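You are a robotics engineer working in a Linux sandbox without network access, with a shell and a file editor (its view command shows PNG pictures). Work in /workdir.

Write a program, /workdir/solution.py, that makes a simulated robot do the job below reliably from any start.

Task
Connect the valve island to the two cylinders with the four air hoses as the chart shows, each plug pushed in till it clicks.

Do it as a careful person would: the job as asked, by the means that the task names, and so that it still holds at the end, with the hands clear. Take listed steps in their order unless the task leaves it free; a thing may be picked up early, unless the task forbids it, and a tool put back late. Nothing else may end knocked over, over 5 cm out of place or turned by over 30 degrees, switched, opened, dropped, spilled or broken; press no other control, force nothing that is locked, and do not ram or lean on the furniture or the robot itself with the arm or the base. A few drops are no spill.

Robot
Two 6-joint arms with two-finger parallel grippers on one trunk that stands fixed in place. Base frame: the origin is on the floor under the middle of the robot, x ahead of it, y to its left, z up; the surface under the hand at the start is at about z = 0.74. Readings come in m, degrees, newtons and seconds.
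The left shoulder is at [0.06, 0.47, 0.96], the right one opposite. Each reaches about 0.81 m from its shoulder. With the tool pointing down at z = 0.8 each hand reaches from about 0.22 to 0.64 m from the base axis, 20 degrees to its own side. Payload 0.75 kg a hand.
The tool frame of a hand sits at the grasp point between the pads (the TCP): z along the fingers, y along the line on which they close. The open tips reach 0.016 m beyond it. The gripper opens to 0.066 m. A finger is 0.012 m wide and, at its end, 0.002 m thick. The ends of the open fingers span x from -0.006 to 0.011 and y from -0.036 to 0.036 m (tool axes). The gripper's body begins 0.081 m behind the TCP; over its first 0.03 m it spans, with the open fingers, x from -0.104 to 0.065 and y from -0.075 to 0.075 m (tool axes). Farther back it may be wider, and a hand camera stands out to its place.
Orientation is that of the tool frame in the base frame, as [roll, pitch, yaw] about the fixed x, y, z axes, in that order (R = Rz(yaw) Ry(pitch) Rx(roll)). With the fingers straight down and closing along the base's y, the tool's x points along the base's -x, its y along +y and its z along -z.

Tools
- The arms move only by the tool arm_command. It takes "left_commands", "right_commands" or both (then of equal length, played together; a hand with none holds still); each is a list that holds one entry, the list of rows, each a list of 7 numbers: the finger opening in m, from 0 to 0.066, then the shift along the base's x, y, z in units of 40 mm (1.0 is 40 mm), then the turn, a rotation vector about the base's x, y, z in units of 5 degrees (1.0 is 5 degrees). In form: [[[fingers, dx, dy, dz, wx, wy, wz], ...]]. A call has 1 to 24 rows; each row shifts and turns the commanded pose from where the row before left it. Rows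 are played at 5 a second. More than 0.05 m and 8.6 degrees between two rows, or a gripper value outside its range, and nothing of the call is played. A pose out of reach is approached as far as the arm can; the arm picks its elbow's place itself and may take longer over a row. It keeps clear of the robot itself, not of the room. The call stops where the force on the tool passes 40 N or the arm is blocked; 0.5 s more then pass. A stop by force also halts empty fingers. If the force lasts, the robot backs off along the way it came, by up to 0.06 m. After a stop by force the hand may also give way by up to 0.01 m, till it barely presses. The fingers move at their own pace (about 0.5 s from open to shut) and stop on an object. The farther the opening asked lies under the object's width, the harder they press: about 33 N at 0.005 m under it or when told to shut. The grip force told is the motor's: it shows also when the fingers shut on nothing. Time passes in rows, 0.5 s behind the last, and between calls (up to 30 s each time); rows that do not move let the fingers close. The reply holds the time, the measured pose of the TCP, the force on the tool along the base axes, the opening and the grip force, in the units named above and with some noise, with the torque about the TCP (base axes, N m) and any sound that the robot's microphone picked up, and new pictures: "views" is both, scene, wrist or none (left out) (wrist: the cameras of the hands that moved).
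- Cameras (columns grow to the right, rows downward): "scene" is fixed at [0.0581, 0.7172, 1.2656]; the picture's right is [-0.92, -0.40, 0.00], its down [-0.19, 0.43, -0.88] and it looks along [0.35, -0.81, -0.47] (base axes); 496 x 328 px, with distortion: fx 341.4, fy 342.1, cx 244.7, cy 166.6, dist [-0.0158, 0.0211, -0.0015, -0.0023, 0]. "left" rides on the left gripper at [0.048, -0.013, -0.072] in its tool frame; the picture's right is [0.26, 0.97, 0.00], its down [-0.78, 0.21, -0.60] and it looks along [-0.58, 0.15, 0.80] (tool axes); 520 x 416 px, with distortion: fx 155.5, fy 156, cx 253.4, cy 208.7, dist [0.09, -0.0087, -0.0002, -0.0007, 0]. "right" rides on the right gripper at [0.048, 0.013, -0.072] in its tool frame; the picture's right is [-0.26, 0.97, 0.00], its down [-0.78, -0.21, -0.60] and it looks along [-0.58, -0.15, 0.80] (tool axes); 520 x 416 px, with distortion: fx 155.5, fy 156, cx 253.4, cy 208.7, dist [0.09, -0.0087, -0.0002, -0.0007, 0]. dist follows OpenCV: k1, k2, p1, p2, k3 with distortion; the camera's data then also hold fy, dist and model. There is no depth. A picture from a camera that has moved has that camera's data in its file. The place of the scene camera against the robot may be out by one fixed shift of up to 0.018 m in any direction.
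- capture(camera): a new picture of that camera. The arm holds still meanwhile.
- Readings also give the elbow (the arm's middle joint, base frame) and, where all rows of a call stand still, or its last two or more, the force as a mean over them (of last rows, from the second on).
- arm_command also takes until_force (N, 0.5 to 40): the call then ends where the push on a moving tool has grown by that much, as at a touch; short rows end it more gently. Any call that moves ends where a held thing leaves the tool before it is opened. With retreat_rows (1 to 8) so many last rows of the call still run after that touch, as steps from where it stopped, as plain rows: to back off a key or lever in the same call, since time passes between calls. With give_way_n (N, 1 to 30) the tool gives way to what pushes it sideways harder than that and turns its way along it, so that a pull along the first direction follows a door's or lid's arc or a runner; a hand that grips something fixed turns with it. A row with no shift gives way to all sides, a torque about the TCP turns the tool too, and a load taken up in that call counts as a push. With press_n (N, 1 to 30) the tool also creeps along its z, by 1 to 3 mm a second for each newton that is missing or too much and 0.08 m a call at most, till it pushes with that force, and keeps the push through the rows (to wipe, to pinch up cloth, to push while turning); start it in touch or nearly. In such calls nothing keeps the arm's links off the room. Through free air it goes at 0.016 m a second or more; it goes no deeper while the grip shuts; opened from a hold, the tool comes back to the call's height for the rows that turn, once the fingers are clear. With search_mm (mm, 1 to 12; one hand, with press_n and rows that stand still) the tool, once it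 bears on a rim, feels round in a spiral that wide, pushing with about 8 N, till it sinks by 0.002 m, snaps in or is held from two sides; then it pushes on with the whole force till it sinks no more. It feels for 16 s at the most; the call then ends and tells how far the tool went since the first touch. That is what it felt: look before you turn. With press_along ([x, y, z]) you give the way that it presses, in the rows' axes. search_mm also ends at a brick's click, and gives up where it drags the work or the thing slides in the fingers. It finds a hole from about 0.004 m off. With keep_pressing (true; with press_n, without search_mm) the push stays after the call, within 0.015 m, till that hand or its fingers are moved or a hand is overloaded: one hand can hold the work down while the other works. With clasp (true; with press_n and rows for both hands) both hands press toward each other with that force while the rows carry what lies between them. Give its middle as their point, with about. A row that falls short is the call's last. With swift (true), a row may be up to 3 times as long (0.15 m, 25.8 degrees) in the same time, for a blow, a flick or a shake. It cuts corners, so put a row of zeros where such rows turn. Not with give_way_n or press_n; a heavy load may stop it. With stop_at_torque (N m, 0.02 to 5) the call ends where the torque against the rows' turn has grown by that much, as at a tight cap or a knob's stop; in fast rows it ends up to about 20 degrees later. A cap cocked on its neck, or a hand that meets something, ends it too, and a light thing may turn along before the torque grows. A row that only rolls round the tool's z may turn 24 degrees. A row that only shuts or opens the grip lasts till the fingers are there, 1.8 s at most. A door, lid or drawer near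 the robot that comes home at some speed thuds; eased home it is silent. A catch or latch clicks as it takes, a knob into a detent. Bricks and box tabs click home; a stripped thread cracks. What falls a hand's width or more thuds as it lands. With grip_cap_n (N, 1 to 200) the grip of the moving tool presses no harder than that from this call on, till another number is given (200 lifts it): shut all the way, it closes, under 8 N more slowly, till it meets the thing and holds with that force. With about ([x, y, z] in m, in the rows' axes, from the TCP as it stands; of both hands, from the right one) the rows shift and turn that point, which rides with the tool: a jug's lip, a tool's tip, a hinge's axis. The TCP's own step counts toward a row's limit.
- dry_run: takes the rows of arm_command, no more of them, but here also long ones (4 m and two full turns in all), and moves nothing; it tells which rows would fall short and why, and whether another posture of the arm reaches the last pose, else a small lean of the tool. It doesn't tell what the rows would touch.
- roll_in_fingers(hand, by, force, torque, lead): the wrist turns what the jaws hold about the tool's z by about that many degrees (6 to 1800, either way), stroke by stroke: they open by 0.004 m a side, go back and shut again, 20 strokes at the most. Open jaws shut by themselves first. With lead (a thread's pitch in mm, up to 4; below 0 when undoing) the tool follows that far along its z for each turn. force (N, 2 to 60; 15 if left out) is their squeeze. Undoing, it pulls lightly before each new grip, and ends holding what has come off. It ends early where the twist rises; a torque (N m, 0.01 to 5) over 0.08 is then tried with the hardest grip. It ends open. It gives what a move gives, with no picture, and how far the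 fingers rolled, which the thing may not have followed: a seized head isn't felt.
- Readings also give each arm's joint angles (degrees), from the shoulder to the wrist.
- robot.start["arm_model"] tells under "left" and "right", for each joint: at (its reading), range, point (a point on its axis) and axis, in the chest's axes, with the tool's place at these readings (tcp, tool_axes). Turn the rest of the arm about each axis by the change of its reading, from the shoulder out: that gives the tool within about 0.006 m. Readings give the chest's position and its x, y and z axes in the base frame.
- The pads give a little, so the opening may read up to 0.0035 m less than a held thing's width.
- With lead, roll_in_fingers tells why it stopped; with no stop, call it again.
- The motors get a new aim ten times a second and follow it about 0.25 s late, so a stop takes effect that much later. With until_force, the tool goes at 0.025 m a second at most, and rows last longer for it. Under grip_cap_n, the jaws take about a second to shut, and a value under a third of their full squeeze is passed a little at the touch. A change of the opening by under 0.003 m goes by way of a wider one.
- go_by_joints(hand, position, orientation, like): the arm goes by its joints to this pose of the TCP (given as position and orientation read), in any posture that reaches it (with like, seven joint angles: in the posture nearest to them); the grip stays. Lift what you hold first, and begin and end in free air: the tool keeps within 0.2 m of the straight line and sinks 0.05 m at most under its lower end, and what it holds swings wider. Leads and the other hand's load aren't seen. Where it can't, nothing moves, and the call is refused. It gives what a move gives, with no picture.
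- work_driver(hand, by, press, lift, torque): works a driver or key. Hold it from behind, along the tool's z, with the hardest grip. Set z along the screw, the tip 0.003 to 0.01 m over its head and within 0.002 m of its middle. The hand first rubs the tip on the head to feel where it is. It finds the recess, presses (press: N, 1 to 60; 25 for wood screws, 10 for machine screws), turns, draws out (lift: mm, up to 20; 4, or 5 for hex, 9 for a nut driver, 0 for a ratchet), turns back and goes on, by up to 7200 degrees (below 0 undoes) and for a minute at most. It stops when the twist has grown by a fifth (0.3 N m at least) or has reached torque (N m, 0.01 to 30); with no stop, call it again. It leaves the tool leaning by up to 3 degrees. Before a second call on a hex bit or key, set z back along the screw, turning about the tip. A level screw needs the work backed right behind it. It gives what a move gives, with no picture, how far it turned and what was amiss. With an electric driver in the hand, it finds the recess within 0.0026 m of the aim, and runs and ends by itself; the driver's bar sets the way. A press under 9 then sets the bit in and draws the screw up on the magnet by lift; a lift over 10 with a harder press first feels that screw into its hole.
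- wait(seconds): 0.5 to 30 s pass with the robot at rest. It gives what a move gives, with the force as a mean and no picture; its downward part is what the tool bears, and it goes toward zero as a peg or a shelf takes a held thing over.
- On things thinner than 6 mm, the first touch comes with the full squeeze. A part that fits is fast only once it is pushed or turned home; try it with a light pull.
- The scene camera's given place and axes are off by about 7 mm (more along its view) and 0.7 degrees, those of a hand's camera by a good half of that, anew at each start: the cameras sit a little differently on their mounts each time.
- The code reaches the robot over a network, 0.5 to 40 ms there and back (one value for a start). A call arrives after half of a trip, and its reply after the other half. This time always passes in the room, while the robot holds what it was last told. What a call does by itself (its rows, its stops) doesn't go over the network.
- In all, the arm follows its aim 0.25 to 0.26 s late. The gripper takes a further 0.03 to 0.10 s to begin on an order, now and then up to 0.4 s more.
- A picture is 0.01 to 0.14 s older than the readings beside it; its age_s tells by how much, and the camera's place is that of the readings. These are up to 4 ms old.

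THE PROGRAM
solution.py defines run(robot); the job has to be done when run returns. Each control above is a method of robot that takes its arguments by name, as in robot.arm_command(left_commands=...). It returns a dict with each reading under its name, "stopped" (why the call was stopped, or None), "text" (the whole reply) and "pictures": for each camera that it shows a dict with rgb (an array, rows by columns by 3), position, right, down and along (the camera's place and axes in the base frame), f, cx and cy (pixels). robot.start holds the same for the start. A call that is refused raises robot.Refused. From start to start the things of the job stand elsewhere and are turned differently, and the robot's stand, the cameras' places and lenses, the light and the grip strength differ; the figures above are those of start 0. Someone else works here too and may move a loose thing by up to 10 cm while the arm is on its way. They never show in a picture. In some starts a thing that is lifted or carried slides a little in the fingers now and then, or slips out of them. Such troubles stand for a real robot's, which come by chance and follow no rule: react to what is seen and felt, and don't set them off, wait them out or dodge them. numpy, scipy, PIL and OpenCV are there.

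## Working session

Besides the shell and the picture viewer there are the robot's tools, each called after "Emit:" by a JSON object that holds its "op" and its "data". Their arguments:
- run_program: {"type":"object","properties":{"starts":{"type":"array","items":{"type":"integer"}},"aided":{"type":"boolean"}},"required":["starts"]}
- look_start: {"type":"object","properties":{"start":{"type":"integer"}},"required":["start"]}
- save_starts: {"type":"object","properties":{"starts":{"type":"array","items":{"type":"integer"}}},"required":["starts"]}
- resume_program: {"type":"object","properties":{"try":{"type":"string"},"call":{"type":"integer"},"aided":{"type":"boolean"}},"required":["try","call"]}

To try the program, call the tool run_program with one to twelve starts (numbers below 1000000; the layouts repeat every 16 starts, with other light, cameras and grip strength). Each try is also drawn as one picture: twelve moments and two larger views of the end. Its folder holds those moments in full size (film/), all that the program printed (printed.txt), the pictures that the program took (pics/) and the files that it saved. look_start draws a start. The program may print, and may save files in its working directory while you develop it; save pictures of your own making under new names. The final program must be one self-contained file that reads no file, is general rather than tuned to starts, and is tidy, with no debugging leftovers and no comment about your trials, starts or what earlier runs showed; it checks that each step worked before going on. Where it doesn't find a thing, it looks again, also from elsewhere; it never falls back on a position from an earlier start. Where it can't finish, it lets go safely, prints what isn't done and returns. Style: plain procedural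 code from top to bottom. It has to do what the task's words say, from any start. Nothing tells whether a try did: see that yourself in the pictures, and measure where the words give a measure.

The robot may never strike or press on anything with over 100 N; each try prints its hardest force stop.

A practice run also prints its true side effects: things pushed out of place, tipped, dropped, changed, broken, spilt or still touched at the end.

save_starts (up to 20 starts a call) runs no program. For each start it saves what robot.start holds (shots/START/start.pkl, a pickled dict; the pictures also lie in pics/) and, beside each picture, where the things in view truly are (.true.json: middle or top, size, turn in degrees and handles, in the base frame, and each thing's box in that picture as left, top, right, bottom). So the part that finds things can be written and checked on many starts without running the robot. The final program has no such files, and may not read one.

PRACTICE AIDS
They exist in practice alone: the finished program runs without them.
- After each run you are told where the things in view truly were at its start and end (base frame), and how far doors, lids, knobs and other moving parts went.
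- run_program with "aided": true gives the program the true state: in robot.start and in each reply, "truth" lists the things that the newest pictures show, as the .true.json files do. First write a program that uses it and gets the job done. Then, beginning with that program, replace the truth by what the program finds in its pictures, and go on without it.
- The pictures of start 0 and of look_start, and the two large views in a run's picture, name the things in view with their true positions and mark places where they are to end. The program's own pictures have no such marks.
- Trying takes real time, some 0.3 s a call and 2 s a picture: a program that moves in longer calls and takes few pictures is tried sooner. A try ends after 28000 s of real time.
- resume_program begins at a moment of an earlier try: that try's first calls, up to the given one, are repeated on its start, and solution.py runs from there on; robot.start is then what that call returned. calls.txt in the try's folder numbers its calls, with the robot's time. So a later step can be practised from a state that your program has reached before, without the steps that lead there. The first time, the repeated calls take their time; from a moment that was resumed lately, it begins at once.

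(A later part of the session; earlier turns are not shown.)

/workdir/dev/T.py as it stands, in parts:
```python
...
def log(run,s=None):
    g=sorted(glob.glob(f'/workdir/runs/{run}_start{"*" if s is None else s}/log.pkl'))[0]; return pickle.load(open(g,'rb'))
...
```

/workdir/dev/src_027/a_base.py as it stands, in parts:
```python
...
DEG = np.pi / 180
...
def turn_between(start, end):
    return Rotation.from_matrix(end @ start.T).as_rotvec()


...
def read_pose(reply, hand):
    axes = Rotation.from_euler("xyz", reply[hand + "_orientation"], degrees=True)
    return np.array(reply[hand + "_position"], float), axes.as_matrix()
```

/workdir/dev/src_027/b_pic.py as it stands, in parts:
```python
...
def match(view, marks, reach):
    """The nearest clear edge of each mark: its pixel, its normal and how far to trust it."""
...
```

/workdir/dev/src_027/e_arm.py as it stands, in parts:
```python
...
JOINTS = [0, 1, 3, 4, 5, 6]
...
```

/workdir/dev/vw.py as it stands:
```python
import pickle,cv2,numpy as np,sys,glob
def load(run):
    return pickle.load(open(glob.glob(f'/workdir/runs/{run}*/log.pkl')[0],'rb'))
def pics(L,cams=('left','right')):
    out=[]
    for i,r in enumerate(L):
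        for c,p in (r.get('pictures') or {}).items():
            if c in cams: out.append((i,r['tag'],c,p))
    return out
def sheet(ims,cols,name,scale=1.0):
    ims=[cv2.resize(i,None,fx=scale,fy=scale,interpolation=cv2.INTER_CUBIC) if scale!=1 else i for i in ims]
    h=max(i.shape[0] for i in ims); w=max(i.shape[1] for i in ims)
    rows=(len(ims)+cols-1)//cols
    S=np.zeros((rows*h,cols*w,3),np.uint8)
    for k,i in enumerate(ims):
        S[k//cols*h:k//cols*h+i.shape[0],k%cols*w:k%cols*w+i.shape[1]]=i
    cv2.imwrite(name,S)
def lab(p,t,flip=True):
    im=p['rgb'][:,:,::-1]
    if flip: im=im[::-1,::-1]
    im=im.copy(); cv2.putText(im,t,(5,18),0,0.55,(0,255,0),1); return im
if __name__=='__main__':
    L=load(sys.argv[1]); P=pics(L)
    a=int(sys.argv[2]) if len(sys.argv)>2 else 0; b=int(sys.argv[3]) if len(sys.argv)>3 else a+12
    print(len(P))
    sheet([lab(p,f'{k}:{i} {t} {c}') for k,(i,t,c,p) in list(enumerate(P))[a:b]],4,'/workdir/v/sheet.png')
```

```bash
cd /workdir; cat src/f_job.py
```

```text
# ---------------------------------------------------------------- finding the rig and the hoses

SURVEY_HEIGHT = 0.21
SURVEY_SPOTS = [(-0.17, 0.27), (-0.06, 0.28), (-0.09, 0.15), (-0.17, 0.15), (-0.08, 0.42), (-0.17, 0.42)]


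def find_rig(cell):
    """Sets each arm's frame to the rig's, and finds where the cameras sit on the hands."""
    arms = [cell[hand] for hand in HANDS]
    views = {arm["hand"]: [picture(arm)] for arm in arms}
    marks, found = np.vstack([rig_marks(PORT_Y), TOP_MARKS]), {}
    for x, y, tilt in ((-0.17, 0.17, 30), (-0.20, 0.13, 25), (-0.15, 0.22, 30), (-0.22, 0.20, 35)):
        move([(arm, (np.array([x, arm["side"] * y, 0.19]), attitude(0, tilt * DEG))) for arm in arms], look=True)
        for arm in arms:
            views[arm["hand"]].append(picture(arm))
            arm["eye"] = locate_camera(views[arm["hand"]])
            pose, support = search_rig(look(arm), marks, pose_now(arm), 0.16)
            edge, rings = share(support[:len(EDGE_MARKS)]), np.nansum(support[marks[:, 9] == RING]) / 16
            say(arm["hand"], "eye", arm["eye"] / MM, "rig", pose[0] / MM, edge, rings)  #DBG
            if edge > 0.9 and rings > 1.0:
                found[arm["hand"]] = pose, read_pose(cell["reply"], arm["hand"])
        if len(found) == 2:
            seen, read = (found["left"][k][0] - found["right"][k][0] for k in (0, 1))
            if abs(np.linalg.norm(seen) - np.linalg.norm(read)) < 0.025:
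                cell["heading"] = turn(wrap(np.arctan2(seen[1], seen[0]) - np.arctan2(read[1], read[0])) * Z)
                for arm in arms:
                    pose, reading = found[arm["hand"]]
                    arm["table fit"] = pose[0] - cell["heading"] @ reading[0], pose[1] @ reading[1].T
                return
    check(False, "the valve island was not found")


def spot(x, y):
    return {"at": np.array([x, y, HEX_FLAT]), "dip": 0.0}


def apart(one, other):
    return np.linalg.norm((one["at"] - other["at"])[:2])


def coloured_ground(view, pose):
    """Points of the table, in the rig's frame, that a hose covers in this picture."""
    rows, columns = np.nonzero((view["blue"] > 0.14) | (view["yellow"] > 0.14))
    if not len(rows):
        return np.zeros((0, 3))
    lines = sight_lines(view, np.c_[columns, rows]) @ pose[1].T
    lines = lines[lines[:, 2] < -0.45]
    eye = pose[0] + pose[1] @ view["eye"]
    points = eye + lines * (0.004 - eye[2]) / lines[:, 2:]
    return points[points[:, 0] < PLATE_FRONT]


def surroundings(end, ends, hoses):
    """Points of the plugs and hoses around a plug, without its own."""
    body = lattice(np.arange(-0.014, 0.011, 0.004), [-HEX_CORNER, 0, HEX_CORNER], [HEX_FLAT])
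    points = np.vstack([hoses] + [e["at"] + body @ turn(e["yaw"] * Z).T for e in ends if e is not end])
    return points[np.abs((points - end["at"]) @ turn(end["yaw"] * Z)[:, 1]) > 0.0085]


def room(end):
    """The free width beside a plug's axis where the fingers go, to its left and to its right."""
    along, across, _ = ((end["around"] - end["at"]) @ turn(end["yaw"] * Z)).T
    across = across[(along < 0.005) & (along > -0.004 - end["around"][:, 2])]
    return np.array([min([0.03, *(k * across)[k * across > 0]]) for k in (1, -1)])


def roomy(end):
    return room(end).min() > 0.012


def clear_berth(arm, end):
    """A free spot near a plug to lay it down on, as its x and its distance to the arm's side."""
    aside = max(arm["side"] * end["at"][1], 0.15)
    taken = end["around"][np.abs(arm["side"] * end["around"][:, 1] - aside) < 0.025, 0]
    return max(np.arange(-0.15, -0.055, 0.01),
               key=lambda x: min([0.03, *np.abs(taken - x)]) - 0.05 * abs(x - end["at"][0])), aside


def before_port(port, distance, height=PORT_Z):
    return np.array([-distance, PORT_Y[port], height])


def plugged_in(end, eye, ports):
    """Whether what looks like a plug on the table is one that sits in a port."""
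    line = unit(end["at"] - eye)
    return abs(end["yaw"]) < 50 * DEG and any(
        np.linalg.norm(np.cross(line, before_port(port, HEX_FRONT) - eye)) < 0.025 for port in ports)


def loose_ends(arm, span):
    """The plugs that lie on the table in the arm's picture."""
    view, (place, axes) = look(arm), pose_now(arm)
    ends = [end for each in COLOUR_KIND for end in find_ends(view, place, axes, each, span)]
    mark(arm, "ends", view, {"marks": np.vstack([np.zeros((0, 10))] + [e["marks"] for e in ends]), "support": np.concatenate([[]] + [e["support"] for e in ends])})  #DBG
    say("     ", arm["hand"], "sees", *ends_text(ends))  #DBG
    ends = [e for e in ends if e["quality"] > 1.7 and e["metal"] > 0.2
            and e["at"][0] + max(TIP * np.cos(e["yaw"]), 0) < 0
            and not plugged_in(e, place + axes @ view["eye"], arm["cell"]["filled"])]
    hoses = coloured_ground(view, (place, axes))
    for end in ends:
        end["around"] = surroundings(end, ends, hoses)
    return ends


def over_table(arm, x, aside):
    """A pose for looking down on the arm's own side, with the picture square to the rig."""
    return np.array([x, arm["side"] * aside, SURVEY_HEIGHT]), attitude(-arm["side"] * 15 * DEG)


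def look_down(arm, x, aside):
    """The plugs on the arm's own side, as seen from over this spot."""
    arm["shift"], arm["lean"] = arm["table fit"]
    arm["grip"] = WIDE
    move([(arm, over_table(arm, x, aside))], look=True)
    return [e for e in loose_ends(arm, 0.3) if arm["side"] * (e["at"][1] + 0.12 * np.sin(e["yaw"])) > 0]


def survey(arm, wanted, count=1, likely=()):
    """Looks down from spot after spot till so many wanted plugs have shown clearly."""
    ends = []
    for x, aside in np.roll([*likely, *SURVEY_SPOTS], -arm["cell"]["setbacks"], axis=0):
        ends = distinct(ends + [e for e in look_down(arm, x, aside) if wanted(e)], 0.015)
        if sum(e["quality"] > 2.1 for e in ends) >= count:
            return [e for e in ends if e["quality"] > 2.1]
    return ends[:count]


# ---------------------------------------------------------------- picking a plug up and laying it down

TILT = 15 * DEG         # of the fingers against a held plug, which keeps them off the port's face
CARRY_HEIGHT = 0.075
EDGE_ZONE = 0.245       # ahead of the robot's middle; the table's edge is close behind
LANES = (-0.175, -0.135)  # where plugs are laid down, well away from the table's edge and the rig


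def raised(pose, height):
    """A pose higher up, from which what was between the fingers still shows between them."""
    across = pose[1][:, 1]
    return pose[0] + height * (Z - across[2] * across) / (1 - across[2] ** 2), pose[1]


def grasp_pose(arm, end, lean, opening=0.03, offset=(0, 0, 0)):
    """The pose with the finger ends on the table beside a plug, and the wrist leaning back by lean."""
    tilt = TILT - end["dip"] * (abs(end["yaw"]) > 70 * DEG)
    for yaw in end["yaw"] - arm["side"] * np.arange(0, 60, 3) * DEG:
        axes = attitude(yaw, tilt + lean * max(np.cos(yaw), 0), -lean * np.sin(yaw))
        corners = lattice([-0.005, 0.005], [-opening / 2 - 0.001, opening / 2 + 0.001], [0]) @ axes.T
        depth = (HEX_FLAT + corners[:, 2].min()) / -axes[2, 2]
        place = end["at"] + turn(end["yaw"] * Z) @ offset + axes @ [-FINGER_X, 0, depth - FINGER_END]
        if abs(joints_for(arm, (place, axes))[5]) < 163 * DEG:
            break
    return place, axes


def choose_lean(arm, end):
    """The least lean that keeps the hand clear of the rig or, near the robot, within the arm's reach."""
    from_rig = 23 * DEG - np.arctan((-end["at"][0] - 0.022) / 0.08)
    if from_rig > 0:
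        return min(from_rig, 30 * DEG)
    for spare, most in ((0.012, 24), (0.004, 32)):
        for lean in -np.arange(0, most + 1, 4) * DEG:
            place, axes = grasp_pose(arm, end, lean)
            if in_reach(arm, (place - [spare, 0, 0.01], axes)):
                return lean
    return lean


def sight_end(arm, end, span, within):
    """The same plug in a new picture."""
    ends = [e for e in loose_ends(arm, span) if e["colour"] == end["colour"] and apart(e, end) < within]
    check(ends, "a plug was no longer where it had been seen")
    return min(ends, key=lambda e: apart(e, end))


def lower(arm, pose):
    """Creeps down toward the pose till the fingers are felt to stand on the table."""
    move([(arm, raised(pose, 0.017))], 0.02)
    stalls = 0
    for _ in range(12):
        left = pose[0] - pose_now(arm)[0]
        step = np.clip(-0.3 * left[2], 0.003, 0.005)
        done = creep(arm, np.r_[left[:2], -step], Z)
        stalls = stalls + 1 if (pose[0] - pose_now(arm)[0] - left)[2] < 0.45 * step else 0
        load = arm["cell"]["reply"][arm["hand"] + "_contact_force"][2]
        say("    lower", (pose_now(arm)[0] - pose[0]) / MM, force_text(arm))  #DBG
        near = left[2] > -0.011
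        if not done or left[2] > 0.008 or stalls > 2 - near or stalls and load > (12 if near else 18):
            break
    ease(arm)


def hover(arm, end):
    """Brings the hand over a plug, with the camera over the hose, and follows the plug if it was moved."""
    arm["grip"] = 0.045
    for _ in range(3):
        expected = end
        move([(arm, raised(grasp_pose(arm, end, choose_lean(arm, end)), 0.09))], look=True)
        end = sight_end(arm, end, 0.18, 0.13)
        if apart(end, expected) < 0.02:
            break
    arm["berth"] = clear_berth(arm, end)
    say(arm["hand"], "take", end["colour"], end["at"] / MM, end["yaw"] / DEG, "lean", choose_lean(arm, end) / DEG, "room", room(end) / MM, "berth", *arm["berth"])  #DBG
    return end


def grasp(arm, end, opening, offset):
    """Closes the fingers on a plug, at an offset from its middle, and lifts it."""
    lean, arm["grip"] = choose_lean(arm, end), 0.028
    move([(arm, raised(grasp_pose(arm, end, lean, opening), 0.03))], 0.02, look=True)
    end = sight_end(arm, end, 0.07, 0.015)
    pose, arm["grip"] = grasp_pose(arm, end, lean, opening, offset), opening
    lower(arm, pose)
    say("  down", (pose_now(arm)[0] - pose[0]) / MM, force_text(arm), "seen z %.1f" % (end["at"][2] / MM), "dip %.0f" % (end["dip"] / DEG))  #DBG
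    set_grip(arm, 0.0)
    place, axes = pose_now(arm)
    middle = axes.T @ (end["at"] - np.r_[place[:2], pose[0][2] + 0.0005]) * [1, 0, 1]
    heading = unit(axes.T @ turn(end["yaw"] * Z) @ turn(end["dip"] * Y) @ X * [1, 0, 1])
    arm["plug"] = {"colour": end["colour"], "pose": (middle, upright(heading))}
    arm["thinnest"] = 0.002 if offset[0] > HEX_FRONT else 0.010
    say("  grasped", middle / MM, "off", (place - pose[0]) / MM, grip_width(arm))  #DBG
    check(holding(arm), "the fingers missed the plug")
    move([(arm, raised(pose, 0.03))], 0.012)


def take(arm, end):
    """Picks a plug up by its hexagon.  One that is hemmed in is first drawn clear by its nipple."""
    end = hover(arm, end)
    if not roomy(end):
        grasp(arm, end, 0.012, [0.023, 0, 0])
        x, aside = arm["berth"]
        put_down(arm)
        end = hover(arm, dict(spot(x, arm["side"] * aside), colour=end["colour"], yaw=arm["side"] * 90 * DEG))
    inner = np.clip(room(end) - 0.003, 0.011, 0.014)
    grasp(arm, end, float(inner.sum()), [-0.004, (inner[0] - inner[1]) / 2, 0])


def upright(heading):
    """The frame of a plug between the fingers that points this way."""
    return np.c_[heading, Y, np.cross(heading, Y)]


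def plug_pose(arm, tip, yaw=0.0, roll=0.0, dip=0.0):
    """The tool's pose that puts the held plug's tip at this point, with the nose down by dip."""
    middle, frame = arm["plug"]["pose"]
    axes = attitude(yaw, TILT, roll)
    for _ in range(3):
        axes = turn(np.cross(axes @ frame[:, 0], turn(yaw * Z) @ turn(dip * Y) @ X)) @ axes
    return tip - axes @ (middle + TIP * frame[:, 0]), axes


def over_berth(arm, height):
    """The pose with the held plug so high over the place where it is to lie, pointing outward."""
    x, aside = arm["berth"]
    return plug_pose(arm, np.array([x, arm["side"] * (aside + TIP), HEX_CORNER + height]), arm["side"] * 90 * DEG)


def draw_back(arm):
    """Lifts the tool over the plugs and ports around it, and away from the rig."""
    place, axes = pose_now(arm)
    move([(arm, (np.array([min(place[0], -0.07), place[1], max(place[2], CARRY_HEIGHT)]), axes))], 0.02)


def let_go(arm):
    """Opens a little and draws the fingers off upward and back."""
    arm["plug"] = None
    set_grip(arm, max(0.026, min(arm["grip"], grip_width(arm))))
    place, axes = pose_now(arm)
    if place[2] < 0.1:
        move([(arm, (place - 0.03 * axes[:, 2], axes))], 0.01, push=0)
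        move([(arm, (np.array([np.clip(place[0], -0.17, -0.08), place[1], 0.14]), axes))], push=0)


def put_down(arm):
    move([(arm, over_berth(arm, 0.03))], 0.015)
    lower(arm, over_berth(arm, 0))
    let_go(arm)


def bring_forward(arm):
    """Lays plugs that lie near the table's edge farther in, before a hose can drag them over it."""
    cell = arm["cell"]
    drawn = any(PORT_Y[valve] * arm["side"] < 0 and valve in cell["filled"] for _, valve, _ in CHART)
    for end in look_down(arm, -0.15, 0.33):
        if end["quality"] > 2.1 and (cell["heading"].T @ (end["at"] - arm["table fit"][0]))[0] < EDGE_ZONE:
            take(arm, end)
            if drawn and arm["berth"][1] > 0.28:
                arm["berth"] = LANES[0], 0.42
            put_down(arm)


def draw_out(holder, seeker, colour):
    """Draws a hose aside by one end and lays that down; returns its other end, now near the middle.

    Of the two hoses of a colour the rear one is taken first.  When the other's turn comes,
    the first one's loose end lies more than a hose's length from the end in the hand.
    """
    filled, side = holder["cell"]["filled"], holder["side"]
    twins = sum(each == colour and valve not in filled for each, valve, _ in CHART)
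    lane = LANES[sum(valve in filled and PORT_Y[valve] * side < 0 for _, valve, _ in CHART)]
    ends = survey(holder, lambda e: e["colour"] == colour, twins, [(-0.06, 0.28)] * (twins == 1))
    check(ends, "no " + colour + " plug was found")
    far = max(ends, key=lambda e: (abs(e["at"][0] - lane) < 0.025 and side * e["at"][1] > 0.38,
                                   roomy(e), -e["at"][0]))
    # Only the last hose may keep more slack.  A hose is drawn on while its other end is hidden.
    least = np.clip(side * far["at"][1], 0.32 if len(filled) == len(CHART) - 1 else 0.41, 0.46)
    for aside in np.arange(least, 0.495, 0.03):
        if aside > least or apart(far, spot(lane, side * aside)) > 0.04:
            if not holder["plug"]:
                take(holder, far)
            holder["berth"], far = (lane, aside), spot(lane, side * aside)
            move([(holder, over_berth(holder, 0.03))], 0.015)
        ends = survey(seeker, lambda e: e["colour"] == colour and apart(e, far) < HOSE_LENGTH + 0.04,
                      1, [(lane + 0.035, HOSE_LENGTH - aside)])
        ends.sort(key=lambda e: abs(apart(e, far) - HOSE_LENGTH))
        say("  drawn", aside, *ends_text(ends), [room(e) / MM for e in ends])  #DBG
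        if ends:
            break
    if holder["plug"]:
        put_down(holder)
    check(ends, "the other end of a " + colour + " hose was not found")
    return ends[0]


# ---------------------------------------------------------------- plugging in

# Forces to push with, each with how far the plug may run on under it.
PUSHES = [(5, 0.002), (8, 0.002), (12, 0.002), (15, 0.003), (18, 0.004), (20, 0.005), (22, 0.006),
          (24, 0.008), (24, 0.010)]
CATCH_DEPTH = 0.0085    # where the nipple meets the catch in its port


def tip_now(arm):
    (place, axes), (middle, frame) = pose_now(arm), arm["plug"]["pose"]
    return place + axes @ (middle + TIP * frame[:, 0])


def facing(arm, tip, dip=0.0):
    """The pose with the held plug's tip at this point and facing the rig."""
    return plug_pose(arm, tip, 0, arm["roll"], dip)


def measure_plug(arm):
    """Finds how the plug sits in the fingers, and checks that it can be pushed home like that."""
    view, colour, (middle, frame) = picture(arm), arm["plug"]["colour"], arm["plug"]["pose"]
    view["eye"] = arm["eye"]
    middle, level = middle * [1, 0, 1], upright(unit(frame[:, 0] * [1, 0, 1]))
    sight = unit((middle - view["eye"]) * [1, 0, 1])
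    fits = []
    for away, along, pitch, roll in lattice([0, -0.002, 0.003, 0.006], [0, -0.004, 0.004],
                                            np.array([0, -7, 7, -14, 14]) * DEG, [0, 30 * DEG]):
        guess = middle + away * sight + along * level[:, 0], level @ turn(pitch * Y) @ turn(roll * X)
        fit = fit_plug(view, colour, guess, guess, [0.004, 0.0003, 0.001, 0.1, 0.12, 0.015], (4, 3, 2, 1.5, 1.5))
        change = abs((fit["pose"][0] - middle) @ level[:, 2]) / MM + abs(fit["pose"][1][:, 0] @ level[:, 2]) / DEG
        fits.append((fit["boot"] + fit["metal"] + 0.1 * fit["tip"] - 0.01 * change, fit))
    arm["plug"] = plug = max(fits, key=lambda f: f[0])[1]
    middle, frame = plug["pose"]
    mark(arm, "held", view, plug)  #DBG
    say(arm["hand"], "held", held_text(arm), "reach", free_depth(arm) / MM)  #DBG
    check(plug["boot"] > 0.45 and plug["metal"] > 0.35 and np.arcsin(frame[2, 0]) < 30 * DEG
          and free_depth(arm) > CATCH_DEPTH + 0.0005 and middle[0] > -0.008
          and middle[2] < 0.0145 + 0.001 * arm["cell"]["setbacks"],
          "the plug sat badly in the fingers")


def free_depth(arm):
    """How deep the held plug can go before the fingers meet the port's ring."""
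    middle, frame = arm["plug"]["pose"]
    return TIP + RING_X - ((FINGER_FRONT - middle) @ frame[:, 0]).max()


def sight_rig(arm, port, asides, rises=(0,)):
    """Corrects the arm's pose from its picture of the rig; tells whether the port showed in it.

    Asides and rises are errors of the pose to start from, sideways and up the picture.
    """
    view, (place, axes) = look(arm), pose_now(arm)
    ring = np.tile(ring_marks(port, 16), (2, 1))
    marks = np.vstack([rig_marks([name for name in PORT_Y if name not in arm["cell"]["filled"]]), ring])
    guesses = [(place + aside * Y + rise * unit(X + Z), axes) for aside, rise in lattice(asides, rises)]
    if arm["plug"]:
        middle, frame = arm["plug"]["pose"]
        hide(view, np.array([middle + (x * X + radius * HEXAGON) @ frame.T for x, radius in
                             ((-TIP, HEX_FLAT), (HEX_FRONT, HEX_CORNER), (HEX_FRONT, 0.003), (TIP, 0.002))]))
        pose, support = best_in_rig(view, marks, guesses, [0.004, 0.015])
    else:
        pose, _ = best_in_rig(view, np.vstack([marks, TOP_MARKS]), guesses, [0.01, 0.04])
        pose, support = best_in_rig(view, marks, look_alikes(pose, port_centre(port)), [0.01, 0.04])
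    shown = share(support[:len(EDGE_MARKS)]) > 0.5 and share(support[-len(ring):]) > 0.5
    say("  rig", (pose[0] - place) / MM, turn_between(axes, pose[1]) / DEG, "edge", share(support[:len(EDGE_MARKS)]), "ring", share(support[-32:]), "all", int(np.nansum(support)))  #DBG
    mark(arm, "rig", view, {"marks": seen_from(marks, *pose), "support": support, "fit": pose, "port": port, "filled": list(arm["cell"]["filled"]), "guesses": None if len(rises) > 1 else asides})  #DBG
    if shown:
        set_pose_now(arm, pose)
    return shown


def sight_port(arm, port):
    """Finds, with the hand still empty, how the arm's readings err in front of a port.

    Where the port lies far across, the hand leans toward its own shoulder.
    """
    for roll in np.arange(0, 36, 5) * DEG:
        arm["roll"] = -arm["side"] * roll
        axes = attitude(0, TILT, arm["roll"])
        if joints_for(arm, (before_port(port, 0.012) - 0.006 * axes[:, 2], axes))[2] > 50 * DEG:
            break
    arm["grip"], errors = WIDE, np.arange(-24, 25, 4) * MM
    for distance, aside in ((0.06, 0), (0.08, 0.02), (0.06, -0.02)):
        move([(arm, (before_port(port, distance, 0.11) + aside * Y, axes))], look=True)
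        if sight_rig(arm, port, errors, errors):
            arm["port fit"] = arm["shift"], arm["lean"]
            arm["shift"], arm["lean"] = arm["table fit"]
            return
    check(False, "the port " + port + " was not found")


def creep_to(arm, tip, look=False):
    creep(arm, tip - tip_now(arm), X, look)
    say("    creep", (tip_now(arm) - tip) / MM)  #DBG


def line_up(arm, port, mouth):
    """Brings the plug's tip to the port's mouth, looking again as it comes closer."""
    for aside in arm["side"] * np.array([-3, -10, 5]) * MM:
        move([(arm, facing(arm, mouth + [-0.024, aside, 0.002]))], 0.02, look=True)
        if not sight_rig(arm, port, [0, -0.005, 0.005, -0.01, 0.01]):
            continue
        move([(arm, facing(arm, mouth - 0.016 * X))], 0.005)
        joints = joints_now(arm)
        creep_to(arm, mouth - 0.012 * X)
        creep_to(arm, mouth - 0.008 * X, look=True)
        if sight_rig(arm, port, [0]):
            say("  seen", (tip_now(arm) - before_port(port, 0)) / MM, true_tip(arm, port))  #DBG
            creep_to(arm, mouth - 0.005 * X)
            learn_sag(arm, joints)
            for depth in (-0.0025, 0, 0.0025):
                creep_to(arm, mouth + depth * X)
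            return
    check(False, "the port " + port + " was not made out")


def push(arm, mouth, pushes, deepest=0.03):
    """Pushes harder and harder till the plug snaps in; returns how deep its tip seems to be."""
    cell = arm["cell"]
    for force, run_on in pushes:
        depth = (tip_now(arm) - mouth)[0]
        if cell["snapped"] or cell["reply"]["stopped"] or depth > deepest:
            break
        move([(arm, facing(arm, mouth + (depth + run_on) * X))], 0.004, push=force)
        say("   push", force, (tip_now(arm) - mouth) / MM, force_text(arm), grip_width(arm), cell["snapped"])  #DBG
    return (tip_now(arm) - mouth)[0]


def grip_boot(arm, mouth, gap):
    """Grips a plug that sticks in its port anew by the boot, where the fingers bear on the hexagon's shoulder."""
    ease(arm)
    set_grip(arm, 0.026)
    heading = np.array([-np.cos(TILT), 0, np.sin(TILT)])
    bearing = np.array([FINGER_X - 0.007, 0, FINGER_END - 0.010])
    arm["plug"]["pose"] = bearing + (gap - HEX_REAR) * heading, upright(heading)
    for short in (0.012, 0.005):
        move([(arm, facing(arm, mouth + (CATCH_DEPTH - short) * X))], 0.005)
    for short in (0.002, 0, 0):
        creep_to(arm, mouth + (CATCH_DEPTH - short) * X)
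    set_grip(arm, 0.0)
    say("  boot", (tip_now(arm) - mouth) / MM, grip_width(arm))  #DBG


def push_home(arm, mouth):
    """Pushes a plug that is in the bore past the catch, by the boot if it slides in the fingers."""
    cell = arm["cell"]
    push(arm, mouth, PUSHES[3:], min(0.013, free_depth(arm) - 0.0005))
    for gap in (0.002, 0.005, 0.002):
        if not cell["snapped"]:
            grip_boot(arm, mouth, gap)
            push(arm, mouth, PUSHES[2:])
    if cell["snapped"] and not cell["reply"]["stopped"]:
        move([(arm, facing(arm, mouth + ((tip_now(arm) - mouth)[0] + 0.002) * X))], 0.004, push=15)
        say("   seat", (tip_now(arm) - mouth) / MM, force_text(arm))  #DBG


def plug_in(arm, port):
    """Puts the held plug into its port, trying a little to each side where it meets the rim."""
    cell, error = arm["cell"], np.zeros(3)
    draw_back(arm)
    arm["shift"], arm["lean"] = arm["port fit"]
    for dy, dz in ((0, -0.3), (0, 0.5), (0, -1.5), (1.3, -0.3), (-1.3, -0.3), (0, 1.7)):
        move([(arm, facing(arm, before_port(port, 0.07, 0.055), 20 * DEG))], 0.02, look=True)
        measure_plug(arm)
        mouth, cell["snapped"] = before_port(port, 0) + error + np.array([0, dy, dz]) * MM, False
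        say(" try", port, dy, dz, "error", error / MM, "roll", arm["roll"] / DEG)  #DBG
        line_up(arm, port, mouth)
        touch = (tip_now(arm) - mouth)[0]
        depth = push(arm, mouth, PUSHES[:2])
        if depth > min(0.003, touch + 0.0015):
            depth = push(arm, mouth, PUSHES[2:3])
        if cell["snapped"] or depth > max(0.005, touch + 0.0033):
            push_home(arm, mouth)
        else:
            # The camera misjudges along its line of sight, and the place of the face tells by how much.
            place, axes = pose_now(arm)
            sight = tip_now(arm) - place - axes @ arm["eye"]
            error = np.clip(mouth[0] + depth + 0.0008, -0.005, 0.005) * sight / sight[0]
        ease(arm)
        if cell["snapped"]:
            cell["filled"].append(port)
            cell["snapped"] = False
            say("RESULT", port)  #DBG
            let_go(arm)
            return
        move([(arm, facing(arm, mouth - 0.015 * X))], 0.005, push=0)
    check(False, "the plug did not go into " + port)


# ---------------------------------------------------------------- the job

SETBACKS = 24           # in all, before the program gives up


def step_aside(arm):
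    arm["shift"], arm["lean"] = arm["table fit"]
    move([(arm, over_table(arm, -0.15, 0.33))], push=0)


def stand_clear(cell):
    """Lays down whatever is held and lifts both hands away from the work."""
    for arm in (cell[hand] for hand in HANDS):
        try:
            if arm["plug"] and holding(arm):
                arm["shift"], arm["lean"] = arm["table fit"]
                draw_back(arm)
                move([(arm, over_berth(arm, 0.06))], 0.02)
                put_down(arm)
        except (RuntimeError, cell["robot"].Refused) as trouble:
            print("While laying a plug down:", trouble)
        ease(arm)
        let_go(arm)
        if "table fit" in arm:
            step_aside(arm)


def connect(cell, colour, port):
    """Finds the plug for a port, picks it up and plugs it in."""
    arm, other = (cell[hand] for hand in (HANDS if PORT_Y[port] > 0 else HANDS[::-1]))
    for each in (other, arm) if cell["filled"] else (other,):
        if cell["setbacks"] % 3 < 2:
            bring_forward(each)
    if abs(PORT_Y[port]) < 0.1:
        end = draw_out(other, arm, colour)
    else:
        ends = survey(arm, lambda e: e["colour"] == colour, 1, [(-0.14, 0.38)])
        check(ends, "the " + colour + " plug for " + port + " was not found")
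        end = ends[0]
    sight_port(arm, port)
    take(arm, end)
    plug_in(arm, port)
    step_aside(arm)
    snapshot(cell, port)  #DBG


def run(robot):
    cell = new_cell(robot)
    steps = [(colour, valve) for colour, valve, _ in CHART]
    steps += sorted(((colour, port) for colour, _, port in CHART), key=lambda step: abs(PORT_Y[step[1]]))
    for _ in range(SETBACKS):
        try:
            if "table fit" not in cell["left"]:
                find_rig(cell)
            for colour, port in steps:
                if port not in cell["filled"]:
                    connect(cell, colour, port)
                    cell["setbacks"] = 0
            break
        except (RuntimeError, robot.Refused) as trouble:
            say("FAILED", trouble)  #DBG
            print("Setback:", trouble)
            cell["setbacks"] += 1
            stand_clear(cell)
            snapshot(cell, "fail")  #DBG
    missing = [port for port in PORT_Y if port not in cell["filled"]]
    print("Not connected: " + ", ".join(missing) if missing else "All eight plugs have clicked in.")
```

```bash
cd /workdir; cat dev/dbg.py; cat dev/T.py | head -60; sed -n 385,420p runs/028_start46/calls.txt | cut -c1-250
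```

```text
# ---- development only
import pickle, time, traceback
np.set_printoptions(precision=1, suppress=True, linewidth=220)
LOG, LINES, LIMIT, SETBACKS = [], [], 1000, 10
def record(cell, shot=False):
    r = cell["reply"]
    if not shot and len(LOG) > LIMIT: raise KeyError("call limit")
    LOG.append(dict(r, shot=shot, tag="", aims={h: cell[h]["aim"] for h in HANDS}, sag={h: cell[h]["sag"].copy() for h in HANDS}, marks=[]))
def say(*a):
    LINES.append("[%d] " % len(LOG) + " ".join("%.3g" % x if isinstance(x, float) else str(x) for x in a))
def mark(arm, tag, view, what):
    LOG[-1]["marks"].append(dict(what, tag=tag, hand=arm["hand"], eye=view["eye"], now=pose_now(arm), plug=arm["plug"]))
def snapshot(cell, name):
    r = cell["robot"].capture(camera="scene")
    cv2.imwrite("s_%03d_%s.png" % (len(LOG), name.replace(" ", "")), np.asarray(r["pictures"]["scene"]["rgb"])[:, :, ::-1])
    open("trace.txt", "w").write("\n".join(LINES) + "\n")
def true_tip(arm, port):
    r = arm["cell"]["reply"]
    if arm["hand"] not in (r.get("pictures") or {}) or "truth" not in r: return ""
    p = read_pose(r, arm["hand"])[0]
    ps = [t for t in r["truth"] if t["name"] == "hose plug"]
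    if not ps: return ""
    t = min(ps, key=lambda t: np.linalg.norm(t["centre"] - p))
    y, e = np.radians(t["yaw"]), np.radians(t["tilt"] - 90)
    tip = np.array(t["centre"]) + 0.024 * np.array([-np.sin(y) * np.cos(e), np.cos(y) * np.cos(e), np.sin(e)])
    return "TRUE %s yaw %d pitch %d" % ((tip - [0, PORT_Y[port], 0.788]) / MM, t["yaw"] + 90, t["tilt"] - 90)
def held_text(arm):
    p = arm["plug"]; m, f = p["pose"]
    return "%s tilt %.1f yaw %.1f roll %.0f boot %.2f metal %.2f tip %.2f w %.1f" % (m / MM, np.degrees(np.arcsin(f[2, 0])), np.degrees(np.arcsin(f[1, 0])), np.degrees(np.arctan2(-f[1, 2], f[1, 1])), p["boot"], p["metal"], p["tip"], grip_width(arm) / MM)
def ends_text(ends):
    return ["%s(%d %d %.1f y%d q%.1f m%.1f)" % (e["colour"][0], *(e["at"] / MM), e["yaw"] / DEG, e["quality"], e["metal"]) for e in ends]
def force_text(arm):
    return "F" + str(np.array(arm["cell"]["reply"][arm["hand"] + "_contact_force"]).round().astype(int))
_run = run
def run(robot):
    t = time.time()
    try:
        _run(robot)
    except Exception:
        LINES.append(traceback.format_exc()); print(LINES[-1][-600:])
    finally:
        open("trace.txt", "w").write("\n".join(LINES) + "\n")
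        pickle.dump([dict(robot.start, tag="start", marks=[])] + LOG, open("log.pkl", "wb"))
        print("calls", len(LOG), "real %d s" % (time.time() - t))
import sys,glob,pickle,os
sys.path.insert(0,'/workdir/dev')
from vw import sheet
for f in sorted(glob.glob('/workdir/src/[a-z]_*.py')): exec(compile(''.join(l if not l.rstrip().endswith('#DBG') else '\n' for l in open(f)),f,'exec'))
np.set_printoptions(precision=2,suppress=True,linewidth=200)
def log(run,s=None):
    g=sorted(glob.glob(f'/workdir/runs/{run}_start{"*" if s is None else s}/log.pkl'))[0]; return pickle.load(open(g,'rb'))
def survey(s): return log('01[45]',s)
def show(view,marks=None,sup=None,box=None,s=2,g=0.7,text='',pts=None):
    im=view['lens']['rgb'][::-1,::-1,::-1]; H,W=im.shape[:2]
    x0,y0,x1,y1=box or (0,0,W,H)
    im=(255*(im[y0:y1,x0:x1]/255.)**g).astype(np.uint8)
    im=cv2.resize(im,None,fx=s,fy=s,interpolation=cv2.INTER_CUBIC)
    def P(p): return (int(round(((W-1-p[0]-x0+.5)*s-.5)*16)),int(round(((H-1-p[1]-y0+.5)*s-.5)*16)))
    if marks is not None:
        for i,p in enumerate(project(view,marks[:,:3])):
            c=(0,255,0) if sup is None else (255,0,255) if np.isnan(sup[i]) else (0,int(255*min(1,sup[i]*1.5)),int(255*(1-sup[i])))
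            cv2.circle(im,P(p),16 if s<3 else 20,c,-1,cv2.LINE_AA,4)
    if pts is not None:
        for p in pts: cv2.circle(im,P(p),64,(0,0,255),1,cv2.LINE_AA,4)
    cv2.putText(im,text,(4,14),0,.45,(0,255,255),1); return im
def marked(L,tags=None,lo=0,hi=9999):
    for i,r in enumerate(L):
        for m in r.get('marks',[]):
            if (tags is None or m['tag'] in tags) and lo<=i<=hi:
                v=make_view(r,m['hand']); v['eye']=m['eye']; hide_fingers(v); yield i,m,v
def draw(i,m,v,box=None,s=1,bare=False):
    if 'marks' in m: mk,su=m['marks'],m['support']
    elif 'support' in m: mk,su=seen_from(RIG_MARKS,*m['pose']),m['support']
    else: mk=su=None
    return show(v,None if bare else mk,su,box=box,s=s,text=f"{i} {m['tag']} {m['hand']}")

class FakeRobot: pass
def fake(L,i=0):
    r=FakeRobot(); r.start=L[0]; c=new_cell(r); c['reply']=L[i]; return c
385 565.6 s arm_command
386 567.4 s arm_command
387 568.9 s arm_command
388 570.0 s arm_command
389 572.3 s arm_command
390 574.9 s arm_command
391 576.5 s arm_command
392 577.6 s arm_command
393 578.7 s arm_command
394 579.7 s arm_command
395 580.6 s arm_command
396 581.5 s arm_command
397 582.6 s arm_command
398 584.8 s arm_command
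399 586.7 s arm_command
400 588.6 s arm_command
401 589.8 s arm_command
402 590.7 s arm_command
403 593.8 s arm_command
404 595.5 s arm_command
405 597.5 s arm_command
406 598.8 s arm_command
407 599.9 s arm_command
408 600.8 s arm_command
409 601.8 s arm_command
410 603.5 s arm_command
411 607.6 s arm_command
412 609.3 s arm_command
413 611.0 s arm_command
414 612.8 s arm_command
415 614.1 s arm_command
416 616.6 s arm_command
417 617.5 s arm_command
418 619.1 s arm_command
419 620.4 s arm_command
420 620.4 s capture
```

```bash
cd /workdir/dev; cat > t60.py <<'E'
from T import *
import sys
L=log(sys.argv[1],int(sys.argv[2])); lo,hi=int(sys.argv[3]),int(sys.argv[4]); h=sys.argv[5]
for i in range(lo,hi):
    r=L[i]; p,a=read_pose(r,h); aim=r['aims'][h]
    print(i,'p',p*1e3,'aim-p',(aim[0]-p)*1e3,turn_between(a,aim[1])/DEG,'sag',r['sag'][h]/DEG,'F',r[h+'_contact_force'],'q',np.array(r[h+'_joint angles'])[JOINTS].round(),r['stopped'])
E
python t60.py 028 46 386 416 left; python - <<'E'
import pickle
L=pickle.load(open('/workdir/runs/028_start46/log.pkl','rb'))
for i,r in enumerate(L):
    if r.get('stopped'): print(i, r['stopped']); print(r['text'][:900]); print()
E
```

```text
386 p [401.4 -17.2 842. ] aim-p [ 2.35 -2.15 -7.16] [0.14 0.31 0.71] sag [ 0.5   0.19  0.5  -1.   -0.23  0.64] F [-6.3, 9.0, 1.6] q [56. 44. 66. -4. 52. 63.] None
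387 p [380.6  40.7 834.3] aim-p [-2.04 -0.88 -6.67] [-0.27  1.26  0.5 ] sag [-0.12  0.74 -1.07  0.03  0.29  0.63] F [-2.1, 1.7, 2.0] q [ 50.  71.  15.  10. 113.  98.] None
388 p [413.5  16.3 836.8] aim-p [ 1.79 -2.41  9.57] [-1.66  0.05  0.72] sag [-0.14  1.   -1.6   1.28  0.64  0.51] F [11.5, -17.3, -0.9] q [ 58.  56.  43. -16.  83. 101.] None
389 p [418.8  18.8 792.1] aim-p [ -1.74   2.12 -10.44] [-0.1   1.57  1.  ] sag [-0.4  -0.2  -0.56  1.01 -0.06  0.23] F [1.3, -2.6, 3.6] q [ 56.  59.  46. -15.  77. 102.] None
390 p [435.3  33.7 775.6] aim-p [-0.86 -0.09 -7.01] [-0.8   1.07  0.55] sag [-0.38  0.37 -0.55  1.35  0.1   0.16] F [-8.9, 12.8, 0.6] q [ 54.  61.  44. -14.  77. 102.] None
391 p [435.5  32.9 772.6] aim-p [-1.16  0.2  -8.91] [-0.73  1.    0.64] sag [-0.32 -0.15  0.28  1.31 -0.59  0.  ] F [-2.1, 2.8, 2.6] q [ 54.  62.  44. -14.  76. 101.] None
392 p [436.   31.9 770.5] aim-p [ -1.89   1.25 -10.82] [-0.31  1.27  0.86] sag [-0.32 -0.15  0.28  1.31 -0.59  0.  ] F [1.5, -2.6, 3.5] q [ 54.  62.  44. -14.  76. 101.] None
393 p [435.2  32.5 766.6] aim-p [ -1.67   1.4  -10.29] [-0.37  1.2   0.94] sag [-0.32 -0.15  0.28  1.31 -0.59  0.  ] F [2.2, -2.1, 3.0] q [ 54.  62.  45. -14.  75. 102.] None
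394 p [434.3  33.8 763.3] aim-p [-0.8   0.43 -9.99] [-0.52  1.07  0.89] sag [-0.32 -0.15  0.28  1.31 -0.59  0.  ] F [-1.8, 3.7, 3.0] q [ 54.  62.  46. -14.  74. 102.] None
395 p [433.4  35.2 758.4] aim-p [ 0.71 -1.54 -8.09] [-0.8  0.8  0.9] sag [-0.32 -0.15  0.28  1.31 -0.59  0.  ] F [-5.5, 5.8, 2.2] q [ 54.  62.  46. -14.  74. 102.] None
396 p [434.7  33.7 756.6] aim-p [ 0.65 -1.6  -9.29] [-0.72  0.86  0.92] sag [-0.32 -0.15  0.28  1.31 -0.59  0.  ] F [-10.3, 13.9, 6.5] q [ 54.  63.  45. -14.  75. 102.] None
397 p [435.4  33.  756.5] aim-p [  0.27  -1.41 -12.19] [-0.72  1.    0.94] sag [-0.32 -0.15  0.28  1.31 -0.59  0.  ] F [-10.9, 15.6, 9.0] q [ 54.  63.  44. -14.  75. 102.] None
398 p [436.3  32.  756.4] aim-p [ -0.79  -0.43 -15.09] [-0.72  1.    1.04] sag [-0.32 -0.15  0.28  1.31 -0.59  0.  ] F [-8.9, 9.6, 12.2] q [ 54.  64.  43. -15.  75. 101.] None
399 p [435.9  32.4 756.5] aim-p [-0.19 -1.62 -1.07] [-1.12  0.93  0.8 ] sag [-0.32 -0.15  0.28  1.31 -0.59  0.  ] F [2.9, -4.2, 2.9] q [ 54.  63.  44. -15.  75. 101.] None
400 p [435.8  32.4 756.5] aim-p [-0.09 -1.62 -1.07] [-0.98  0.92  0.72] sag [-0.32 -0.15  0.28  1.31 -0.59  0.  ] F [8.8, -13.6, 0.2] q [ 54.  63.  44. -14.  74. 101.] None
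401 p [433.1  35.3 785. ] aim-p [ 0.39 -3.53  8.82] [-1.72  0.13  0.56] sag [-0.32 -0.15  0.28  1.31 -0.59  0.  ] F [10.9, -16.3, -4.4] q [ 54.  60.  46. -14.  77. 101.] None
402 p [413.1  70.7 795.6] aim-p [-5.6  13.82 -8.76] [ 2.91  0.52 14.22] sag [-0.28 -0.44  0.05  1.17 -0.53  0.15] F [-9.7, 13.6, 1.9] q [ 54.  70.  26. -16. 105. 132.] None
403 p [398.1  92.4 766.8] aim-p [-16.45  32.57 -38.91] [ 9.21  2.48 17.89] sag [-1.77  6.   -6.    3.12  6.    6.  ] F [-9.1, 12.9, 2.3] q [ 54.  70.  32. -15. 105. 136.] None
404 p [399.6  93.6 763.4] aim-p [-10.48  25.85 -38.51] [ 9.3   2.57 17.74] sag [-2.87  6.   -6.    4.75  6.    6.  ] F [8.7, -13.2, 2.2] q [ 54.  71.  33. -15. 104. 136.] None
405 p [399.6  93.6 763.5] aim-p [ -4.05  19.5  -41.61] [ 9.4   2.58 17.64] sag [-2.87  6.   -6.    4.75  6.    6.  ] F [-3.5, 4.0, 2.6] q [ 54.  71.  33. -15. 104. 136.] None
406 p [401.9  92.5 764.7] aim-p [  0.07  14.24 -45.81] [ 9.71  3.02 17.61] sag [-2.87  6.   -6.    4.75  6.    6.  ] F [3.3, -6.7, 1.0] q [ 53.  71.  32. -15. 104. 136.] None
407 p [395.3 100.6 773.7] aim-p [  1.92  11.26 -33.94] [ 9.17  2.85 16.75] sag [-2.87  6.   -6.    4.75  6.    6.  ] F [10.4, -13.9, -5.3] q [ 53.  59.  52. -13.  90. 131.] None
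408 p [395.3 100.8 774.4] aim-p [  1.92  11.06 -34.64] [ 9.48  2.89 16.78] sag [-2.87  6.   -6.    4.75  6.    6.  ] F [9.9, -12.9, -4.0] q [ 53.  59.  53. -13.  90. 131.] None
409 p [393.5  87.2 817.6] aim-p [  0.49  12.68 -33.81] [ 9.82  4.18 15.91] sag [-2.87  6.   -6.    4.75  6.    6.  ] F [8.6, -11.5, -3.7] q [ 53.  50.  58. -10.  85. 124.] None
410 p [392.2  97.1 890.2] aim-p [ -0.33  12.44 -31.28] [ 9.86  3.82 16.04] sag [-2.87  6.   -6.    4.75  6.    6.  ] F [0.2, -0.4, -5.1] q [ 52.  44.  57. -10.  93. 122.] None
411 p [408.9  68.6 859.4] aim-p [  0.21  11.57 -47.06] [ 7.4   9.74 16.09] sag [-2.87  6.   -6.    4.75  6.    6.  ] F [-5.8, 7.0, 0.4] q [ 51.  49.  52.  -6.  87. 139.] None
412 p [386.5  73.  858.9] aim-p [ -2.29  12.7  -33.59] [10.72  5.93 14.56] sag [-2.96  6.   -6.    5.75  6.    6.  ] F [8.1, -11.3, -2.4] q [ 52.  39.  69.  -4.  73. 115.] None
413 p [386.8  73.1 804.2] aim-p [ -1.76  14.   -48.14] [11.53  4.83 16.09] sag [-0.78  6.   -6.    0.13  6.    6.  ] F [1.2, -1.9, 2.2] q [ 54.  43.  73. -10.  65. 116.] None
414 p [385.5  72.3 791.8] aim-p [ -2.14  13.76 -47.76] [11.5   5.05 16.11] sag [-0.6   6.   -6.    0.22  6.    6.  ] F [1.0, -0.4, 3.6] q [ 54.  45.  74. -10.  63. 116.] None
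415 p [384.3  74.4 787.3] aim-p [ -1.36  14.43 -48.26] [11.46  4.95 16.18] sag [-0.61  6.   -6.    0.42  6.    6.  ] F [1.6, -1.0, 3.3] q [ 54.  45.  75. -10.  62. 116.] None
85 stopped in row 2 (left hand): the force on the tool passed its limit at 40 N (the readings are from after the stop); the commanded pose is now the measured one
time_s: 142.8
left_position: [0.4428, -0.063, 0.7952]
left_orientation: [-154.1, 7.5, -170.6]
left_contact_force: [-8.4, 11.7, 3.9]
left_moment: [-0.21, -0.09, 0.1]
left_grip_width: 0.0123
left_gripper_force: 19.8
left_joint angles: [52.5, 57.3, 0.0, 51.9, 8.4, 44.8, 55.6]
left_elbow: [0.2328, 0.2441, 1.0719]
right_position: [0.2927, -0.5049, 0.8851]
right_orientation: [-179.4, 13.4, 88.7]
right_contact_force: [1.1, 0.4, -0.9]
right_moment: [0.0, 0.02, -0.03]
right_grip_width: 0.0257
right_gripper_force: 0.1
right_joint angles: [2.7, -11.0, 0.0, 139.5, -16.4, 54.2, 103.9]
right_elbow: [0.0611, -0.4701, 1.2661]
left joints allow a turn about the tool's z of: [230.0, -120.0]
chest position: [-0.0, -0.0, 0.96]
chest axes: [[1.0, 0.0, 0.0001], [0.0, 1.0, -0.0001], [-0.0001, 0.0001, 1.0]]
heard: snap
stops so far: 1, the hardest at 40 N
stopped in row 2 (left hand): the force on the tool pass
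```

```bash
cd /workdir; python - <<'E'
import pickle
L=pickle.load(open('/workdir/runs/028_start46/log.pkl','rb'))
for i in (387,401,402,403,404):
    r=L[i]; print(i); print('\n'.join(l for l in r['text'].split('\n') if not l.startswith(('right_','chest')))[:1200]); print()
E
```

```text
387
time_s: 638.9
left_position: [0.3806, 0.0407, 0.8343]
left_orientation: [159.1, -7.4, -132.9]
left_contact_force: [-2.1, 1.7, 2.0]
left_moment: [0.05, -0.06, 0.0]
left_grip_width: 0.0451
left_gripper_force: 0.0
left_joint angles: [49.8, 71.1, 0.0, 15.3, 10.2, 113.3, 97.9]
left_elbow: [0.256, 0.239, 1.0011]
left joints allow a turn about the tool's z of: [20.0, -70.0]
stops so far: 1, the hardest at 40 N

401
time_s: 657.9
left_position: [0.4331, 0.0353, 0.785]
left_orientation: [179.6, 14.1, -136.9]
left_contact_force: [10.9, -16.3, -4.4]
left_moment: [0.25, 0.03, 0.04]
left_grip_width: 0.0046
left_gripper_force: 20.1
left_joint angles: [54.2, 59.8, 0.0, 45.8, -14.3, 77.0, 100.8]
left_elbow: [0.2291, 0.235, 1.059]
left joints allow a turn about the tool's z of: [270.0, -70.0]
stops so far: 1, the hardest at 40 N

402
time_s: 659.8
left_position: [0.4131, 0.0707, 0.7956]
left_orientation: [175.2, 25.6, -101.7]
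left_contact_force: [-9.7, 13.6, 1.9]
left_moment: [-0.12, -0.2, -0.13]
left_grip_width: 0.0046
left_gripper_force: 20.2
left_joint angles: [54.1, 70.1, 0.0, 25.8, -15.6, 104.9, 132.2]
left_elbow: [0.237, 0.2251, 1.006]
left hand out of reach, approached as far as the arm can: row 7 (row 7: joint 2 at its end (1 is at the shoulder); short by 0.005 m and 7.0 degrees)
left joints allow a turn about the tool's z of: [300.0, -40.0]
stops so far: 1, the hardest at 40 N

403
time_s: 661.0
left_position: [0.3981, 0.0924, 0.7668]
left_orientation: [170.8, 29.9, -100.2]
left_contact_force: [-9.1, 12.9, 2.3]
left_moment: [-0.17, -0.16, -0.09]
left_grip_width: 0.0046
left_gripper_force: 20.2
left_joint angles: [53.7, 70.5, 0.0, 32.3, -14.7, 104.7, 135.7]
left_elbow: [0.2389, 0.226, 1.0039]
left hand out of reach, approached as far as the arm can: row 3 (row 3: joint 2 at its end (1 is at the shoulder); short by 0.018 m and 4.0 degrees)
left joints allow a turn about the tool's z of: [310.0, -30.0]
stops so far: 1, the hardest at 40 N

404
time_s: 661.9
left_position: [0.3996, 0.0936, 0.7634]
left_orientation: [170.9, 29.8, -100.0]
left_contact_force: [8.7, -13.2, 2.2]
left_moment: [0.04, 0.11, 0.03]
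left_grip_width: 0.0048
left_gripper_force: 19.7
left_joint angles: [53.5, 70.6, 0.0, 32.7, -14.7, 104.0, 135.8]
left_elbow: [0.24, 0.227, 1.0041]
left hand out of reach, approached as far as the arm can: row 2 (row 2: joint 2 at its end (1 is at the shoulder); short by 0.005 m and 0.0 degrees)
left joints allow a turn about the tool's z of: [310.0, -30.0]
stops so far: 1, the hardest at 40 N
```

```bash
cd /workdir; python - <<'E'
import pickle,glob,re,collections
c=collections.Counter(); ex={}
for f in sorted(glob.glob('runs/02[678]_start*/log.pkl')):
    L=pickle.load(open(f,'rb'))
    for i,r in enumerate(L):
        if r.get('shot'): continue
        t=r['text'].split('\n')
        for l in t:
            k=re.sub(r'-?\d+\.?\d*','#',l)[:150]
            if not re.match(r'(left_|right_|chest|time_s)',k):
                c[k]+=1; ex.setdefault(k,[]).append((f[5:16],i))
    del L
for k,v in c.most_common(60): print(v,k,ex[k][:4] if v<200 else '')
E
```

```text
6883 right joints allow a turn about the tool's z of: [#, #] 
6649 left joints allow a turn about the tool's z of: [#, #] 
1961 stops so far: #, the hardest at # N 
189 heard: snap [('026_start17', 54), ('026_start17', 116), ('026_start17', 177), ('026_start17', 234)]
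7 stopped in row # (right hand): the held thing left the tool; the commanded pose is now the measured one [('026_start19', 168), ('026_start23', 194), ('026_start27', 13), ('026_start27', 30)]
5 stopped in row # (left hand): the force on the tool passed its limit at # N (the readings are from after the stop); the commanded pose is now the meas [('026_start30', 62), ('026_start31', 73), ('027_start39', 260), ('028_start46', 85)]
5 left hand out of reach, approached as far as the arm can: row # (row #: joint # at its end (# is at the shoulder); short by # m and # degrees) [('028_start46', 402), ('028_start46', 403), ('028_start46', 404), ('028_start46', 405)]
3 stopped in row # (left hand): the held thing left the tool; the commanded pose is now the measured one [('026_start23', 238), ('026_start27', 317), ('026_start30', 460)]
2 heard: thud [('026_start28', 167), ('026_start28', 209)]
2 left hand out of reach, approached as far as the arm can: row # (row #: the arm would meet the robot's body; short by # m and # degrees) [('027_start40', 36), ('028_start56', 39)]
1 heard: thud, thud [('026_start28', 210)]
```

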